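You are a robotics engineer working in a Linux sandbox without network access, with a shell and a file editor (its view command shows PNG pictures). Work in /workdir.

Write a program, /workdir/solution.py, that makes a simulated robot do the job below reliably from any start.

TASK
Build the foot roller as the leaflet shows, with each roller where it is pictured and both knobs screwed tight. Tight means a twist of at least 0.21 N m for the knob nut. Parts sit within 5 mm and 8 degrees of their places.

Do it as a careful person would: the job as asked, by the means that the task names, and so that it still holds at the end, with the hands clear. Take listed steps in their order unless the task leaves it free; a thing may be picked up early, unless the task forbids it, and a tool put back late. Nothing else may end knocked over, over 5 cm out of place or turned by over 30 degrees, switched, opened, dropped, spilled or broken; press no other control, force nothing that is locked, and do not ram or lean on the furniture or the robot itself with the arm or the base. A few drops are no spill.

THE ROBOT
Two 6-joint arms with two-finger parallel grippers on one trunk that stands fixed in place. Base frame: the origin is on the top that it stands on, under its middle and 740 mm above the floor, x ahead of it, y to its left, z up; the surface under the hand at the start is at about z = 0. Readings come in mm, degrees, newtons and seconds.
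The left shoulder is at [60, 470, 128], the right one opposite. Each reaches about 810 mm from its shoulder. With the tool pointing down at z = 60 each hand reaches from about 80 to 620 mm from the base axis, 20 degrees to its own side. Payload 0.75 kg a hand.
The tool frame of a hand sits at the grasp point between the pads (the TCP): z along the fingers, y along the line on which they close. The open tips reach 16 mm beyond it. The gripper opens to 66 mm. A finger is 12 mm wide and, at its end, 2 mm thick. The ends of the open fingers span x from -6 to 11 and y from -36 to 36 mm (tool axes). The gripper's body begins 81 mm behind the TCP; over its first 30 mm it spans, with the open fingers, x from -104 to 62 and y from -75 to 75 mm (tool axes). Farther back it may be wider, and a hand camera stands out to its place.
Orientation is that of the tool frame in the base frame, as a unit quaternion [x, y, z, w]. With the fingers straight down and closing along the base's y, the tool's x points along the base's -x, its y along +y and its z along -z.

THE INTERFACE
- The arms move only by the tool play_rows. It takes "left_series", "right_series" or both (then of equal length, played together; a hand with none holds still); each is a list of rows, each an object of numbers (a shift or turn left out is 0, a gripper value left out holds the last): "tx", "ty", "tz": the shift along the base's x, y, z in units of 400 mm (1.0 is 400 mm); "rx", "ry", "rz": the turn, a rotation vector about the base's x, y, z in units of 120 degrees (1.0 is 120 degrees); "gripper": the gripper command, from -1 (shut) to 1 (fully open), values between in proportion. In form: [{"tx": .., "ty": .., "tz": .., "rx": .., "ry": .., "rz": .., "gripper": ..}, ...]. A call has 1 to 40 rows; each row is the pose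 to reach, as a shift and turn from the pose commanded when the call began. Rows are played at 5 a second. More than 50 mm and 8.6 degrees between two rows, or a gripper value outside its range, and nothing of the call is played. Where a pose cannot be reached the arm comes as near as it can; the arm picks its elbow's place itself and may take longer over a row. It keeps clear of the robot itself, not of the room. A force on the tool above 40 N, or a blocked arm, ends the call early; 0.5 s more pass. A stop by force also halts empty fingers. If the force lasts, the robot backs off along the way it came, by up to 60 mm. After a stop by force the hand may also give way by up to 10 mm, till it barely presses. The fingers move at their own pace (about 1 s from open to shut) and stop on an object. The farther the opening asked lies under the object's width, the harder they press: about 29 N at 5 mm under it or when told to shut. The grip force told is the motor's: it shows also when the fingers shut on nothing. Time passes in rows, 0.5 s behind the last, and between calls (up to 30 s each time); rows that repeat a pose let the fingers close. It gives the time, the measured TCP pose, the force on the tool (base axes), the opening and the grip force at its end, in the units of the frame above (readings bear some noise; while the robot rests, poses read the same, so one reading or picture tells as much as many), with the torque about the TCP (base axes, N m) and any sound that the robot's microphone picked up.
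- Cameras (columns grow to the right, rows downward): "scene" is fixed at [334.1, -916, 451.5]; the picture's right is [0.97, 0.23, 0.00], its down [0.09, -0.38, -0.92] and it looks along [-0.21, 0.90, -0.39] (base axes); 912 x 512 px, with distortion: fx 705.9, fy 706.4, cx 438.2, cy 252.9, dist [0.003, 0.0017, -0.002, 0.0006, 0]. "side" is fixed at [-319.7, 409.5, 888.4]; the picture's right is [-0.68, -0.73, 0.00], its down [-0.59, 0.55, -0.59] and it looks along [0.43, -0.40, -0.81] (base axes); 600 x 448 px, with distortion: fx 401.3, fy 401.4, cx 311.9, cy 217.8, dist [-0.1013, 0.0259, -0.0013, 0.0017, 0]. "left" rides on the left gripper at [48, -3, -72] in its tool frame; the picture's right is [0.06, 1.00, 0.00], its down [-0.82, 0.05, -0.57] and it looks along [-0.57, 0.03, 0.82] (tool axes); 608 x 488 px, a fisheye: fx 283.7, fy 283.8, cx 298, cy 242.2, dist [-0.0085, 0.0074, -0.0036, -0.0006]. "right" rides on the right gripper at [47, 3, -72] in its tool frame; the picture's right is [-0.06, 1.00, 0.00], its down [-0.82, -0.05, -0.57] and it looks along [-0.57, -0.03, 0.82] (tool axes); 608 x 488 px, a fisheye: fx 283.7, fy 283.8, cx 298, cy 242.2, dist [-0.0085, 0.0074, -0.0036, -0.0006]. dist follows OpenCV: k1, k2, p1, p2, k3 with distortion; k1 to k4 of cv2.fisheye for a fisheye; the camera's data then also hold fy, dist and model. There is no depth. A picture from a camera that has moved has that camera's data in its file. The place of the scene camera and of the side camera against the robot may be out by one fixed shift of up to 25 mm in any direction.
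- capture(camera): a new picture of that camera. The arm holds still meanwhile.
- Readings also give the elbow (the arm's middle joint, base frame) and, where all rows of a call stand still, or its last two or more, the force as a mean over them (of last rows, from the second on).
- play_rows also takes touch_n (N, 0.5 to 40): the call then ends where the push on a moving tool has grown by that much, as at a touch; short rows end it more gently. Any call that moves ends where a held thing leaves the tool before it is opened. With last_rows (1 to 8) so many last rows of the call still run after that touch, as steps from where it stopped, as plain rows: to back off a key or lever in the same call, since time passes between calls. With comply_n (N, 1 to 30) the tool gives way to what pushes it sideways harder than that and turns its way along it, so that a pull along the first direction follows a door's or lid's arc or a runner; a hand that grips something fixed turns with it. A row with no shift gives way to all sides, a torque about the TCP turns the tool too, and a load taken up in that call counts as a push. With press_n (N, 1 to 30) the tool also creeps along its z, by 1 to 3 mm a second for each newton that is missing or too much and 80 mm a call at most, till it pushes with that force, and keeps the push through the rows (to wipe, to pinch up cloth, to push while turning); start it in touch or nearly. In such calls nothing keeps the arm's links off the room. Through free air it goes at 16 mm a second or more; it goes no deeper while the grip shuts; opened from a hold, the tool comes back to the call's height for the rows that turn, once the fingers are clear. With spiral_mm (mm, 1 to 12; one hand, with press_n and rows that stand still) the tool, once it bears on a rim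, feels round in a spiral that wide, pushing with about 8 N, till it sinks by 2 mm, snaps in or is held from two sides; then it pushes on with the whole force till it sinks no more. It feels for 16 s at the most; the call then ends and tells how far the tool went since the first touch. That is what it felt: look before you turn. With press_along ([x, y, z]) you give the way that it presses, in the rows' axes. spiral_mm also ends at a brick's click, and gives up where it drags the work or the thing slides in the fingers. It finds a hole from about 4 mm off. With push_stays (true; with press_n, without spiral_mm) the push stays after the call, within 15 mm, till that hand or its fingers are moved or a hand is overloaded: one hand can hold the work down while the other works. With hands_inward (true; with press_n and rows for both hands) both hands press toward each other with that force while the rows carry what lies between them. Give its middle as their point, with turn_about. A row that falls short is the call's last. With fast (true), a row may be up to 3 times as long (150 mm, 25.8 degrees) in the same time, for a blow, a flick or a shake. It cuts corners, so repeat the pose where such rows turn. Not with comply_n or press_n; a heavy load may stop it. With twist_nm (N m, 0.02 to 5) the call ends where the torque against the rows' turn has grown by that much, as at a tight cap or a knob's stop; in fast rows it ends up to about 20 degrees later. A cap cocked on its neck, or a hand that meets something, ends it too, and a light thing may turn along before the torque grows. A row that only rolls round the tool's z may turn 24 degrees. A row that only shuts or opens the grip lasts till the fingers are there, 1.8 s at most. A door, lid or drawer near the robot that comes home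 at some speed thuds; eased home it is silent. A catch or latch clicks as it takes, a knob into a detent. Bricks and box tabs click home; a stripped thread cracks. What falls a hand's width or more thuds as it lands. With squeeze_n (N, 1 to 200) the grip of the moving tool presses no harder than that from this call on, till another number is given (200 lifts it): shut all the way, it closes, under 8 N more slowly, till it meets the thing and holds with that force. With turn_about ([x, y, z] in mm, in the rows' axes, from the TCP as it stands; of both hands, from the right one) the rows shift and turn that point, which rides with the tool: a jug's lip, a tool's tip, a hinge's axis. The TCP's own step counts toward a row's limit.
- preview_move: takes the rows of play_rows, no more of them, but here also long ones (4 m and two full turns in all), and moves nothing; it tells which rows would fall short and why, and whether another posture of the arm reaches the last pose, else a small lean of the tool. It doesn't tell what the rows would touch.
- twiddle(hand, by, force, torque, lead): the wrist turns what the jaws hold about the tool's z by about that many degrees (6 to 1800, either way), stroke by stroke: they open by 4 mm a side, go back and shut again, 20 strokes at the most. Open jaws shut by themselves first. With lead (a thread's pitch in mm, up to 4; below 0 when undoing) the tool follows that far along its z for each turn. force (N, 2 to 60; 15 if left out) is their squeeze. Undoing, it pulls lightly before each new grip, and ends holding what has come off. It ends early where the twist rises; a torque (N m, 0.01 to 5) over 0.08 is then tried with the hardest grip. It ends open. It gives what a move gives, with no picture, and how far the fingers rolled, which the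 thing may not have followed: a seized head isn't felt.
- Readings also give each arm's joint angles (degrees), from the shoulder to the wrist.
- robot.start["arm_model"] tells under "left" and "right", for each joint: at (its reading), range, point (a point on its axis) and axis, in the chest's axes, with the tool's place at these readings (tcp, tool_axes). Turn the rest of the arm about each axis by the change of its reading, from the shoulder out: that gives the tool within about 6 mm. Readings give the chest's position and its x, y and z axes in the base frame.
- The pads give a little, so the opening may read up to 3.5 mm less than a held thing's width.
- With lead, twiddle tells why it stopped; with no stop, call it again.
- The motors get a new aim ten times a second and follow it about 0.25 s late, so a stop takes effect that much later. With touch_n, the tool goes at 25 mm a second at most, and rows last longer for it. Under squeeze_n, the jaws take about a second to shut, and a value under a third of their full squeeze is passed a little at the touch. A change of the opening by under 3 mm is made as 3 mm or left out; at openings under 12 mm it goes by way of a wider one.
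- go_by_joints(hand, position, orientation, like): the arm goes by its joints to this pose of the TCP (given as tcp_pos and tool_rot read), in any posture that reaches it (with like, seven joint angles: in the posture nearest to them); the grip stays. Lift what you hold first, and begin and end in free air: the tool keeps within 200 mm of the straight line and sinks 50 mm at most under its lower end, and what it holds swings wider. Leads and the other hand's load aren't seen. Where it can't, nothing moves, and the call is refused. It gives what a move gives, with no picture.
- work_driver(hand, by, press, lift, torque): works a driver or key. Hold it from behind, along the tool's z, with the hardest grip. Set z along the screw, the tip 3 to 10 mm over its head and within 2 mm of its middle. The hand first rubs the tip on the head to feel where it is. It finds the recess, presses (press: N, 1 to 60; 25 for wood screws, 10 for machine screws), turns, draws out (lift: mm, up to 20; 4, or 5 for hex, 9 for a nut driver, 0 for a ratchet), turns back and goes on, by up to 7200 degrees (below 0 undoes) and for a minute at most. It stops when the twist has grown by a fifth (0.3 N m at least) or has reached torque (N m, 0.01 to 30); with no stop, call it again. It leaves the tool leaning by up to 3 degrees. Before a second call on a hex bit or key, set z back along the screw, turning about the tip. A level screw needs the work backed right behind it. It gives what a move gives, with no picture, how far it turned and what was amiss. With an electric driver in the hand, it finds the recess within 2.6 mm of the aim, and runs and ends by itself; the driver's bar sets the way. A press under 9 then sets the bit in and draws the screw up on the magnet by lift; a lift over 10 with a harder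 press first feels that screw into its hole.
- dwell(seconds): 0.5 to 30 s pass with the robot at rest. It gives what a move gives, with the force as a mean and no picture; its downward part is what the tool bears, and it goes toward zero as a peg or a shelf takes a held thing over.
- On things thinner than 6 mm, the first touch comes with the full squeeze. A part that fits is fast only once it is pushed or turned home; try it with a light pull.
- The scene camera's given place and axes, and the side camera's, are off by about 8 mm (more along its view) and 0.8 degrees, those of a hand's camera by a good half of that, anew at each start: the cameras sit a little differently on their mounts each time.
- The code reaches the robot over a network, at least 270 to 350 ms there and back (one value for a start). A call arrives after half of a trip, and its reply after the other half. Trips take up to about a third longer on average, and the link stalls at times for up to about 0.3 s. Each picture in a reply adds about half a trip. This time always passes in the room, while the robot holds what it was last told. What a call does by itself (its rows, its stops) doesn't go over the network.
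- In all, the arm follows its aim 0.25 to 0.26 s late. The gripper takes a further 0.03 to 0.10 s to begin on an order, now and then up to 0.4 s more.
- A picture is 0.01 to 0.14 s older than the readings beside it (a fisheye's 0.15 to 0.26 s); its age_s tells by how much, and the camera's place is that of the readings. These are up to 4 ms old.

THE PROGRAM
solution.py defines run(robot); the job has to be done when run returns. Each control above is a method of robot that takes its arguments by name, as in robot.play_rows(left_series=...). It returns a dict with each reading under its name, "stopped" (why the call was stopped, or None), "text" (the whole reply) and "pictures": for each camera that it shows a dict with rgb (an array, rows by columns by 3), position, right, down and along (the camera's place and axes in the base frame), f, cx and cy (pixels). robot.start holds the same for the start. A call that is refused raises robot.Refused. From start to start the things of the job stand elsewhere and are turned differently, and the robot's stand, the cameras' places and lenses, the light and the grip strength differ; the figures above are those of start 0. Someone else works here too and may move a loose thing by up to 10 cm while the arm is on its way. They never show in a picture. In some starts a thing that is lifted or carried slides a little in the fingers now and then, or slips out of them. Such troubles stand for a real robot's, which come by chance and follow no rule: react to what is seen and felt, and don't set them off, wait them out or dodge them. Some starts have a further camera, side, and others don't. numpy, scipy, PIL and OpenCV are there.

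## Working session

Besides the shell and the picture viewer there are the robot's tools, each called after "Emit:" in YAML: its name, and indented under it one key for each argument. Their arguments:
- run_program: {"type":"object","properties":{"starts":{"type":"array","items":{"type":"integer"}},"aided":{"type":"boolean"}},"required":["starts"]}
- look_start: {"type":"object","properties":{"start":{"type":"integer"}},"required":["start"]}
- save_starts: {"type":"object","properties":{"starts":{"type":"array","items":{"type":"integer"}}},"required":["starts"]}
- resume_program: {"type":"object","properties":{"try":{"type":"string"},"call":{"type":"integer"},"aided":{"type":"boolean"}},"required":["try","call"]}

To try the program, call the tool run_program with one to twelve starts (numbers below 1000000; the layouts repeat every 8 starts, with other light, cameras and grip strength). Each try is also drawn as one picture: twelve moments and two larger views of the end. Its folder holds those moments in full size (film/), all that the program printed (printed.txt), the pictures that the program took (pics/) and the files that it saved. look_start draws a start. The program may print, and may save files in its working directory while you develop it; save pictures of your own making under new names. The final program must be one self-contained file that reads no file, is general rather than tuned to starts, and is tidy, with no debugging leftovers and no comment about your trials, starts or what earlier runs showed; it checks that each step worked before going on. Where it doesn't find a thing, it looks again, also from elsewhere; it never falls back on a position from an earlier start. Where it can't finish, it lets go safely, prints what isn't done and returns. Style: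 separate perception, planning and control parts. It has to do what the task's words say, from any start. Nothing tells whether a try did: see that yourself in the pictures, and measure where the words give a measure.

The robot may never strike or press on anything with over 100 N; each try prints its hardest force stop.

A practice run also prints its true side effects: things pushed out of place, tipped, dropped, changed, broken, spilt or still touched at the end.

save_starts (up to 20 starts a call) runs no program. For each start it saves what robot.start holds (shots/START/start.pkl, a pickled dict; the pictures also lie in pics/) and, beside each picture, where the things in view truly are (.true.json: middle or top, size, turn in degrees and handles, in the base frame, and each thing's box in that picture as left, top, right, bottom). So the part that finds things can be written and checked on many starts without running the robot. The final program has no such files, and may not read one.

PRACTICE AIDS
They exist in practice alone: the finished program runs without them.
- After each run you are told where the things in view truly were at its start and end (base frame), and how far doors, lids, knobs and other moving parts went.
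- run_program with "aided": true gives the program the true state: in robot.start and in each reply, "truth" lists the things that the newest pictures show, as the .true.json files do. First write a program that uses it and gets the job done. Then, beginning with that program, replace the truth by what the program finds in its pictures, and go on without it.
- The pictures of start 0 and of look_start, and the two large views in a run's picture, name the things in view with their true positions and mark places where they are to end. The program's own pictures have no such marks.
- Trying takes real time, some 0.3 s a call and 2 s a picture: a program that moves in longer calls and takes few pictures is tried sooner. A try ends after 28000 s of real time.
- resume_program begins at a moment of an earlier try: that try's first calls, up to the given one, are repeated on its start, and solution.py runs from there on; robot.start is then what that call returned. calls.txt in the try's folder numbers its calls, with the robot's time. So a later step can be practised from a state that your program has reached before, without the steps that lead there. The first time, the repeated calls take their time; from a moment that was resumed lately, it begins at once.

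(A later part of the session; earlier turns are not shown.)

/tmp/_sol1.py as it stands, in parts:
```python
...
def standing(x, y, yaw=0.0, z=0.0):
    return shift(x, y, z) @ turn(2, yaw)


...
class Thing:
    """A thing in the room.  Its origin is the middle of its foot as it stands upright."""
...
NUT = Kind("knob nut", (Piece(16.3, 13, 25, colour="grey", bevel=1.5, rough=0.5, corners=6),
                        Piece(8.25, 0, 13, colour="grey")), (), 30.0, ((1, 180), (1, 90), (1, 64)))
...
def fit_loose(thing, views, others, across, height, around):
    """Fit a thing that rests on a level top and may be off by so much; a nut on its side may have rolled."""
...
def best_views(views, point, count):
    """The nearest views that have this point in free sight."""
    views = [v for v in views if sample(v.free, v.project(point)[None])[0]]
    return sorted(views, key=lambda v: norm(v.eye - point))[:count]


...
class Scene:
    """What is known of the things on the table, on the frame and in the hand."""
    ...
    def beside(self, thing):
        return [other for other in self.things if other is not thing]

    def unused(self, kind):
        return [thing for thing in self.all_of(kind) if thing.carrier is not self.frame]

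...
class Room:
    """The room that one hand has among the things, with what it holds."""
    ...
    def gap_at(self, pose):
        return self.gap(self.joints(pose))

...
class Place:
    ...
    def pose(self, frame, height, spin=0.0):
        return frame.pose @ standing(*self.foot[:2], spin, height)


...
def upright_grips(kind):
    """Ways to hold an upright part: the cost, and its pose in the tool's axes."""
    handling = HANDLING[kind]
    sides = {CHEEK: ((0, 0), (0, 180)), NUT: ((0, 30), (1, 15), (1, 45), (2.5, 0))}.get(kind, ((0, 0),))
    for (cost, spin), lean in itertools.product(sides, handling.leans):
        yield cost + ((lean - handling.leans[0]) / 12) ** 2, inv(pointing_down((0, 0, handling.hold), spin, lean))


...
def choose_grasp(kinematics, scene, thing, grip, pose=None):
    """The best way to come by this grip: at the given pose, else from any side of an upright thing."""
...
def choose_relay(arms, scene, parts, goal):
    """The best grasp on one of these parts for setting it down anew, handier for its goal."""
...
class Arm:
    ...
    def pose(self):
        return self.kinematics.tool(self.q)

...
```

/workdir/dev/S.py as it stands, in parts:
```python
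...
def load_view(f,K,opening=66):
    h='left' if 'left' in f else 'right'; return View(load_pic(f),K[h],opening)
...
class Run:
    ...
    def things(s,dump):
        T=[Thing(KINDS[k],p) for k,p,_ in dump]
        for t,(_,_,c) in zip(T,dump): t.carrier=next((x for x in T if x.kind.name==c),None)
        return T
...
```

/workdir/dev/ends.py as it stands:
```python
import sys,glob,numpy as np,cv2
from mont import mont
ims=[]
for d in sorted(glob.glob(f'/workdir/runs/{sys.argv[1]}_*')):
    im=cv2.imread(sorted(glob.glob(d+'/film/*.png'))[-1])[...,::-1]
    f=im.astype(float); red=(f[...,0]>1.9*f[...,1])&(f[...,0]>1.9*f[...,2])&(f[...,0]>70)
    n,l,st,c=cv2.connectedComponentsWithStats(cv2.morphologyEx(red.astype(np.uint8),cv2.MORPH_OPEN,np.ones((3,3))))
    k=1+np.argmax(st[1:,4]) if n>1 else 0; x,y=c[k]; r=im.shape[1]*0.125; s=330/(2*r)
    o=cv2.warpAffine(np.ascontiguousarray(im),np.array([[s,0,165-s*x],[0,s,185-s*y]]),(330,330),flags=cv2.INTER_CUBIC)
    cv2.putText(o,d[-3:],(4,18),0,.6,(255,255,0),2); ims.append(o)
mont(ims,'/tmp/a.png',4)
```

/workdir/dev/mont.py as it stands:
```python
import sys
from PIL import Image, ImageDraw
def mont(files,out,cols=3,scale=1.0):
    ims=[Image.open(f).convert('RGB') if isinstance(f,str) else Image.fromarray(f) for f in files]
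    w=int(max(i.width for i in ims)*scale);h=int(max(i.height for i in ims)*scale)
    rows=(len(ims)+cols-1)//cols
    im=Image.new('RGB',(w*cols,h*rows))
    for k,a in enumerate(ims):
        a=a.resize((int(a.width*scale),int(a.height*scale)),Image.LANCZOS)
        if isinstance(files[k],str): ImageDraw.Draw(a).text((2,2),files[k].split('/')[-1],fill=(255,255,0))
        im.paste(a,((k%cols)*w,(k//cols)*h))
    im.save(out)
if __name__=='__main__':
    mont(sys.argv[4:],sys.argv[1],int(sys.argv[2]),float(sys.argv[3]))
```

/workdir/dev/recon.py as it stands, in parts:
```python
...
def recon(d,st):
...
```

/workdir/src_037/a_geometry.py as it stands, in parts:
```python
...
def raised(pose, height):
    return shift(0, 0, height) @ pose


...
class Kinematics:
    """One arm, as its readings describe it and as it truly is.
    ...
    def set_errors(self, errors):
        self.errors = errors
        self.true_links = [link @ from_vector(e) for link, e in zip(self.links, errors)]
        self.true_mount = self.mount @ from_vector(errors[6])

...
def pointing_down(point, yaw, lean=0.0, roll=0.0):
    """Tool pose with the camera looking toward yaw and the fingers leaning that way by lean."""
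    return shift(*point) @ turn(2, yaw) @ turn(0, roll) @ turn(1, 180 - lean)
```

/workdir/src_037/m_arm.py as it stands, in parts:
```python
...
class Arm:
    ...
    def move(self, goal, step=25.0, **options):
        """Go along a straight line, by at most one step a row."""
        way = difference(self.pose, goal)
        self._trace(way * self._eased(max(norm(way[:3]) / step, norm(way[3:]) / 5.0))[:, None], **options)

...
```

View /tmp/a.png

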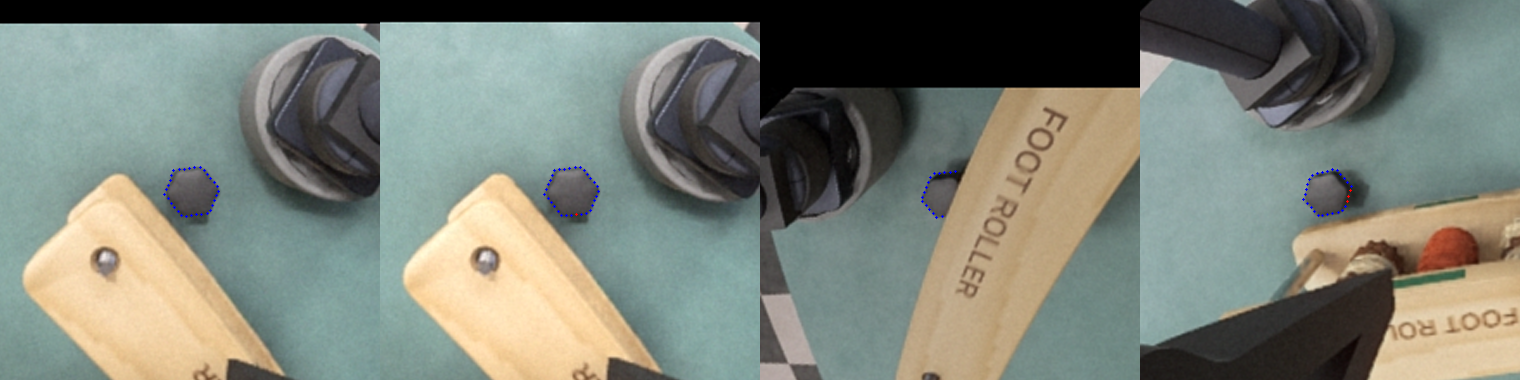

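```bash
cd /workdir/dev; cat > t41203b.py <<'E'
from recon import *
K,V,F=recon('037_start41203',41203)
old=Thing(NUT,standing(54,-109.6,-22,0)); new=Thing(NUT,standing(89.5,-42.8,-22,0))
T={int(l.split()[0]):float(l.split()[1]) for l in open('/workdir/runs/037_start41203/calls.txt')}
out=[]
for n in sorted(F):
    if n>620: break
    v=load_view(F[n],K); r=[]
    for t in (old,new):
        f=fit_loose(t,[v],[],2.5,.5,2.5) if best_views([v],t.middle,1) else None
        r.append(f'{f.support:.2f}' if f and f.count>14 else '-')
    if r!=['-','-']: out.append(f"{n}{v.hand[0]}:{r[0]}/{r[1]}")
print(' '.join(out)); print({n:T.get(n) for n in range(50,620,40)})
E
python3 t41203b.py
```

```text
solved True
15l:-/0.07 17l:0.70/0.06 20l:0.77/0.06 23l:0.76/0.06 37l:0.68/0.09 40l:0.74/0.07 44r:0.78/0.12 51r:0.81/0.15 53r:0.75/0.12 59r:0.67/0.07 61r:0.74/0.05 65r:0.84/0.08 73r:0.79/0.07 75r:0.76/0.08 81l:0.55/0.19 83l:-/0.20 111l:0.57/0.22 113l:-/0.21 120l:0.72/0.10 123l:0.75/0.05 125l:0.76/0.08 127l:0.72/0.08 131l:0.71/0.08 136l:0.78/0.08 140l:0.57/0.17 142l:0.45/0.19 149l:0.66/0.07 151l:0.80/0.09 153l:0.71/0.08 159l:-/0.06 162l:-/0.08 167l:0.76/0.06 180l:0.74/0.06 182l:-/0.07 199l:-/0.05 213l:0.55/0.09 219l:0.67/0.07 222l:0.30/0.08 229l:0.71/0.07 241l:-/0.08 243l:0.79/0.09 246l:-/0.06 255l:-/0.07 259r:-/0.06 261r:-/0.05 267r:-/0.25 269r:0.71/0.07 273r:0.74/0.11 277r:0.69/0.13 282r:0.67/0.08 285r:0.80/0.07 287r:-/0.70 294r:0.06/0.75 314l:0.10/0.67 321l:0.08/0.65 323l:0.07/0.69 326l:0.06/0.67 330l:0.06/0.63 335l:0.07/0.69 338l:0.06/0.72 340l:0.14/0.59 347l:0.07/0.07 349l:0.14/0.49 352l:0.10/0.10 355l:0.18/0.32 360l:0.05/0.52 365r:0.07/0.73 367r:0.05/- 374r:0.26/0.76 376r:0.06/0.66 380r:0.07/0.68 383r:0.07/0.65 388r:0.06/0.67 391r:0.06/0.74 393r:0.08/- 399r:0.06/0.76 401r:-/0.67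 405r:-/0.71 408r:-/0.64 413r:-/0.72 416r:0.07/0.77 418r:0.09/0.67 425r:0.07/0.40 455l:0.08/0.70 458l:0.05/0.65 461l:0.06/0.61 467l:0.07/0.69 470r:-/0.71 475l:-/0.69 483r:0.06/- 491r:0.05/- 496r:-/0.06 500r:-/0.08 508r:-/0.48 512l:0.07/0.61 514l:0.08/- 519l:0.24/0.73 521l:0.05/0.68 524l:0.04/0.65 529l:0.04/0.65 534l:0.05/0.64 545l:0.05/0.71 547l:0.06/0.70
{50: 126.8, 90: 225.2, 130: 300.9, 170: 372.8, 210: 457.1, 250: 540.5, 290: 623.0, 330: 715.4, 370: 794.1, 410: 878.1, 450: 984.1, 490: 1078.3, 530: 1152.9, 570: 1229.8, 610: 1316.0}
```

```bash
cd /workdir/dev; cat > t41203c.py <<'E'
from S import *
Kd,dump,laid=pickle.load(open('/tmp/r41203.pkl','rb')); K={}
for h,(s,m,e) in Kd.items(): K[h]=Kinematics(h,s); K[h].mount=m; K[h].set_errors(e)
sc=Scene(); sc.things=Run.things(None,dump); sc.laid_out=laid; arms=list(K.values()); nut=sc.unused(NUT)[0]
full=list(sc.things); built=[t for t in full if t.carrier]
for n in (0,3,8,13,14):
    sc.things=[t for t in full if not t.carrier]+built[:n]; t0=time.time()
    print(n,choose_relay(arms,sc,[nut],nut.foot).cost,round(time.time()-t0,1))
sc.things=full
for lean in (33,45,55,65,75,-33,-45,-55):
  for hold in (21,):
    best=(-99,)
    for k in arms:
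      room=Room(k,sc.beside(nut),39)
      for spin in np.arange(0,360,7.5):
        tool=nut.pose@pointing_down((0,0,hold),spin,lean)
        g=[room.gap_at(raised(tool,z)) for z in (0,20,50,90)]
        best=max(best,(min(g),g[0],k.hand,spin%60,spin))
    print(lean,best)
E
python3 t41203c.py; grep -n "def pointing_down" -A8 ../src/a_geometry.py
```

```text
0 8.481672540946224 1.9
3 inf 1.7
8 inf 1.8
13 inf 1.9
14 inf 1.9
33 (np.float64(-10.160668297950224), np.float64(-10.160668297950224), 'right', np.float64(15.0), np.float64(75.0))
45 (np.float64(-9.933796925669805), np.float64(-4.5281567963294265), 'right', np.float64(22.5), np.float64(82.5))
55 (np.float64(-9.096135686940851), np.float64(-6.545205421038807), 'right', np.float64(22.5), np.float64(82.5))
65 (np.float64(-18.654436998948967), np.float64(-18.654436998948967), 'right', np.float64(15.0), np.float64(75.0))
75 (np.float64(-68.06615818394326), np.float64(-68.06615818394326), 'left', np.float64(15.0), np.float64(315.0))
-33 (np.float64(-10.160668297950238), np.float64(-10.160668297950238), 'right', np.float64(15.0), np.float64(255.0))
-45 (np.float64(-9.933796925669961), np.float64(-4.528156796329526), 'right', np.float64(22.5), np.float64(262.5))
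-55 (np.float64(-16.47885353122951), np.float64(-16.47885353122951), 'right', np.float64(15.0), np.float64(255.0))
203:def pointing_down(point, yaw, lean=0.0, roll=0.0):
204-    """Tool pose with the camera looking toward yaw and the fingers leaning that way by lean."""
205-    return shift(*point) @ turn(2, yaw) @ turn(0, roll) @ turn(1, 180 - lean)
206-
207-
```

```bash
cd /workdir/dev; cat > t41203d.py <<'E'
from S import *
Kd,dump,laid=pickle.load(open('/tmp/r41203.pkl','rb')); K={}
for h,(s,m,e) in Kd.items(): K[h]=Kinematics(h,s); K[h].mount=m; K[h].set_errors(e)
sc=Scene(); sc.things=Run.things(None,dump); sc.laid_out=laid; arms=list(K.values()); nut=sc.unused(NUT)[0]; fr=sc.frame; P=fr.pose
def g(): return min(c+choose_grasp(k,sc,nut,grip).cost for (c,grip),k in itertools.product(upright_grips(NUT),arms))
for d in [(0,30,0),(0,45,0),(0,60,0),(0,75,0),(0,90,0),(-45,0,0),(-70,0,0),(-30,30,0),(-30,30,15),(0,30,15),(0,30,25),(0,45,25),(-30,30,25),(-45,45,0)]:
    sc.move(fr,P@standing(*d)); print(d,round(g(),1),end='; ')
E
python3 t41203d.py; grep -h "side effects" -r ../runs/*/printed.txt | head -2; sed -n '/^class Arm/,$p' ../src/m_arm.py
```

```text
(0, 30, 0) inf; (0, 45, 0) 4.1; (0, 60, 0) 0.2; (0, 75, 0) 0.2; (0, 90, 0) 0.2; (-45, 0, 0) inf; (-70, 0, 0) 7.0; (-30, 30, 0) 10.2; (-30, 30, 15) 1.6; (0, 30, 15) 4.1; (0, 30, 25) 4.1; (0, 45, 25) 0.2; (-30, 30, 25) 0.2; (-45, 45, 0) 1.7; class Arm:
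    """Moves a hand to true poses, allowing for the joints' sag and friction."""

    def __init__(self, robot, kinematics):
        self.robot, self.hand, self.kinematics = robot, kinematics.hand, kinematics
        self.body = Thing(GRIPPER, np.eye(4), kinematics)
        self.load = self.grip = self.first_grip = None
        self.squeezing = self.steadying = False
        self.take_readings(robot.start)
        self.forget_aim()

    def take_readings(self, reply):
        self.reply = reply
        self.q = self.kinematics.read_joints(stated_tool(reply, self.hand))
        self.opening = reply[self.hand + "_opening"]
        self.force = np.array(reply.get(self.hand + "_mean force", reply[self.hand + "_force"]))
        self.twist = -self.pose[:3, 2] @ reply[self.hand + "_torque"]
        self._carry()

    def _carry(self):
        self.body.pose = self.pose
        if self.load is not None:
            self.load.pose = self.pose @ self.grip

    def forget_aim(self):
        self.aim = self.q - self._sag_and_friction(self.q)[0]

    @property
    def pose(self):
        return self.kinematics.tool(self.q)

    @property
    def pushing(self):
        return norm(self.force) > 11

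    @property
    def leaning(self):
        return "leant on" in self.reply.get("text", "")

    @staticmethod
    def _sag_and_friction(q):
        """How far each joint hangs from its aim, and how far friction lets it trail either way."""
        slope = np.radians(q[1] + q[2] - 90)
        load = (0.64 * np.sin(np.radians(q[1] + 11.3)) + 0.39 * np.cos(slope)
                + 0.07 * np.cos(slope + np.radians(q[4])))
        return (np.array([0, 0.17 + 1.77 * load, 0.27, 0, 0.08, 0]),
                np.array([0.17, 0.54 + 0.8 * abs(load), 0.36, 0.15, 0.2, 0.18]))

    def play(self, aims, opening=None, **options):
        start = self.kinematics.read_tool(self.aim)
        rows = []
        for aim in aims:
            step = difference(start, self.kinematics.read_tool(aim)) / np.repeat([400, 120], 3)
            rows.append(dict(zip(("tx", "ty", "tz", "rx", "ry", "rz"), map(float, step))))
            if opening is not None:
                rows[-1]["gripper"] = float(np.clip(2 * opening / FULL_OPENING - 1, -1, 1))
        was_leaning = self.leaning
        try:
            self.take_readings(self.robot.play_rows(**{self.hand + "_series": rows}, **options))
        except self.robot.Refused as refusal:
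            raise Trouble(f"a move was refused: {refusal}") from refusal
        self.aim = np.array(aims[-1])
        if self.reply["stopped"]:
            self.forget_aim()
        if self.load is not None and self.opening < self.load.kind.width - 7:
            name, self.load = self.load.kind.name, None
            raise Trouble(f"the {name} slipped out of the fingers")
        if self.leaning and not was_leaning:
            raise Trouble(f"the {self.hand} arm has touched something")

    def follow(self, path, lead=0, rest=1, touching=False):
        """Play joint angles, one set a row.  In free air, learn from where the joints come to rest."""
        sag, friction = self._sag_and_friction(self.q)
        before = last = self.q
        slack = (self.aim - self.q + sag) / friction
        aims = []
        for q in path:
            slack = np.clip(slack + (q - last) / 0.03, -1, 1)
            if not aims:
                aims += [last - sag + friction * slack * 0.9] * lead
            sag, friction = self._sag_and_friction(q)
            aims.append(q - sag + friction * slack)
            last = q
        aims = self._within_row_limits(aims + aims[-1:] * rest)
        for k in range(0, len(aims), 40):
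            self.play(aims[k:k + 40])
            if self.reply["stopped"]:
                reason = self.reply["stopped"]
                self.play([self.aim] * 3)
                raise Trouble(f"the {self.hand} arm was stopped: {reason}")
        if not touching and not self.pushing:
            sag, friction = self._sag_and_friction(self.q)
            slid = (np.abs(self.q - before) > 0.12) & (np.abs(slack) == 1)
            self.aim += 0.7 * slid * (self.q - last)
            self.aim = np.clip(self.aim, self.q - sag - friction - 0.2, self.q - sag + friction + 0.2)

    def _within_row_limits(self, aims):
        rows = []
        for a, b in zip([self.aim] + aims, aims):
            way = difference(self.kinematics.read_tool(a), self.kinematics.read_tool(b))
            rows += list(np.linspace(a, b, int(max(norm(way[:3]) / 46, norm(way[3:]) / 8)) + 2)[1:])
        return rows

    @staticmethod
    def _eased(length):
        """Shares of a way that is so many full steps long, easing in and out."""
        count = int(np.ceil(1.4 * max(length, 1)))
        shares = np.arange(1, count + 1) / count
        return shares - 0.4 * np.sin(2 * np.pi * shares) / (2 * np.pi)

    def _trace(self, ways, **options):
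        """Follow these shifts and turns from the present pose, one a row."""
        path = [self.kinematics.joints(moved(self.pose, way)) for way in ways]
        if any(q is None for q in path):
            raise Trouble("the way is out of reach")
        self.follow(path, **options)

    def move(self, goal, step=25.0, **options):
        """Go along a straight line, by at most one step a row."""
        way = difference(self.pose, goal)
        self._trace(way * self._eased(max(norm(way[:3]) / step, norm(way[3:]) / 5.0))[:, None], **options)

    def wiggle(self, goal, width=2.0):
        """Sink slowly to the goal while circling and twisting, so that chamfers slide into each other."""
        shares = np.linspace(0, 1, 37)[1:, None]
        angles = 9 * np.pi * shares
        sway = np.c_[np.cos(angles), np.sin(angles), np.zeros((len(shares), 3)), 0.45 * np.sin(0.6 * angles)]
        sway *= width * np.minimum(6 * np.minimum(shares, 1 - shares), 1)
        self._trace(difference(self.pose, goal) * shares + sway, touching=True)

    def travel(self, route):
        """Go through these postures, joint by joint in proportion."""
        fine = np.concatenate([np.linspace(a, b, 25) for a, b in zip(route, route[1:])])
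        poses = [self.kinematics.read_tool(q) for q in fine]
        ways = np.array([difference(a, b) for a, b in zip(poses, poses[1:])])
        run = np.r_[0, np.cumsum(np.maximum(norm(ways[:, :3], axis=1) / 32, norm(ways[:, 3:], axis=1) / 6))]
        stops = self._eased(run[-1]) * run[-1]
        self.follow(np.array([np.interp(stops, run, joint) for joint in fine.T]).T, rest=2)

    def settle(self, goal, point=(0, 0, 0), across=0.7, height=1.5, tilt=0.9, spin=3.0, tries=6):
        """Bring a point of the tool to where the goal pose has it, moving as few joints as will do."""
        limits = np.array([across, across, height, tilt, tilt, spin])
        for attempt in range(tries + 1):
            spot = apply(self.pose, point)
            miss = np.r_[apply(goal, point) - spot, difference(self.pose, goal)[3:]] / limits
            if max(norm(miss[:2]), abs(miss[2]), norm(miss[3:5]), abs(miss[5])) < 1:
                return True
            if attempt == tries or self.pushing or (attempt and "out of reach" in self.reply["text"]):
                return False
            self.follow([self.q + self._best_step(self.kinematics.jacobian(self.q, spot) / limits[:, None], miss)])

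    @staticmethod
    def _best_step(slopes, miss):
        """Joints stick and slip, so each either stays or makes a step that is worth its scatter."""
        best, best_cost = np.zeros(6), np.inf
        for chosen in itertools.product((False, True), repeat=6):
            if any(chosen):
                part = slopes[:, chosen]
                step = np.linalg.lstsq(part, miss, rcond=None)[0]
                step = np.sign(step) * np.clip(np.abs(step), 0.2, 3.0)
                cost = np.sum((part @ step - miss) ** 2) + np.sum((0.1 * part) ** 2)
                if cost < best_cost:
                    best, best_cost = np.zeros(6), cost
                    best[list(chosen)] = step
        return best

    def touch_down(self):
        """Sink the last millimetres, till what is held is felt to bear on something."""
        for _ in range(2):
            if self.force[2] < 4:
                self.move(raised(self.pose, -1.5), 1, lead=1, touching=True)

    def relax(self):
        """Stop pressing on what the hand touches."""
        self.follow([self.q], touching=True)

    def roll(self, angle, step, **options):
        """Turn the last joint alone to this angle."""
        count = int(abs(angle - self.aim[5]) / step) + 1
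        self.play(np.linspace(self.aim, np.r_[self.aim[:5], angle], count + 1)[1:], **options)
        if self.reply["stopped"] and not options:
            raise Trouble(f"the {self.hand} wrist was stopped: {self.reply['stopped']}")

    def set_opening(self, opening):
        self.squeezing = opening == 0
        self.play([self.aim] * 2, opening)

    def picture(self):
        return self.robot.capture(camera=self.hand)["pictures"][self.hand]

    def look(self):
        view = View(self.picture(), self.kinematics, self.opening)
        self.q = view.q
        self._carry()
        return view
```

```bash
cd /workdir; cmp solution.py dev/solution_037.py && echo same; ls dev | head -100; cd dev; python3 ends.py 037; ls -la /tmp/a.png
```

```text
same
S.py
build.py
cast.py
cast2.py
colours.py
e1.py
ed.py
ed_try.py
ends.py
err0.pkl
err4.pkl
evalall.py
evalcheek.py
evalfind.py
evalflip.py
evalframe.py
evalheld.py
evalleaf.py
evallean.py
evallean2.py
evallean3.py
evalmoved.py
evalnut.py
evalplan.py
evalrelay.py
evalseat.py
evalswing.py
evalswing2.py
exp_guard.py
exp_head.py
fit0.py
fit1.py
fr0.py
fr1.py
fr2.py
guard.py
kin0.py
lib0.py
mont.py
plot.py
recon.py
resume.py
scenes
sfm0.py
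solution_021.py
solution_029.py
solution_033.py
solution_037.py
sum.sh
t136.py
t136b.py
t136c.py
t136d.py
t143.py
t166.py
t166b.py
t188.py
t188b.py
t41203.py
t41203b.py
t41203c.py
t41203d.py
t5186.py
t5186b.py
t5186c.py
t5186d.py
t_cal.py
t_intr.py
t_rim.py
unused.py
wrap.py
wrap2.py
x_cheek.py
x_first.py
x_lean.py
x_nut1.py
x_nut2.py
x_rel.py
-rw-r--r-- 1 agent agent 1327560 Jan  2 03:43 /tmp/a.png
```

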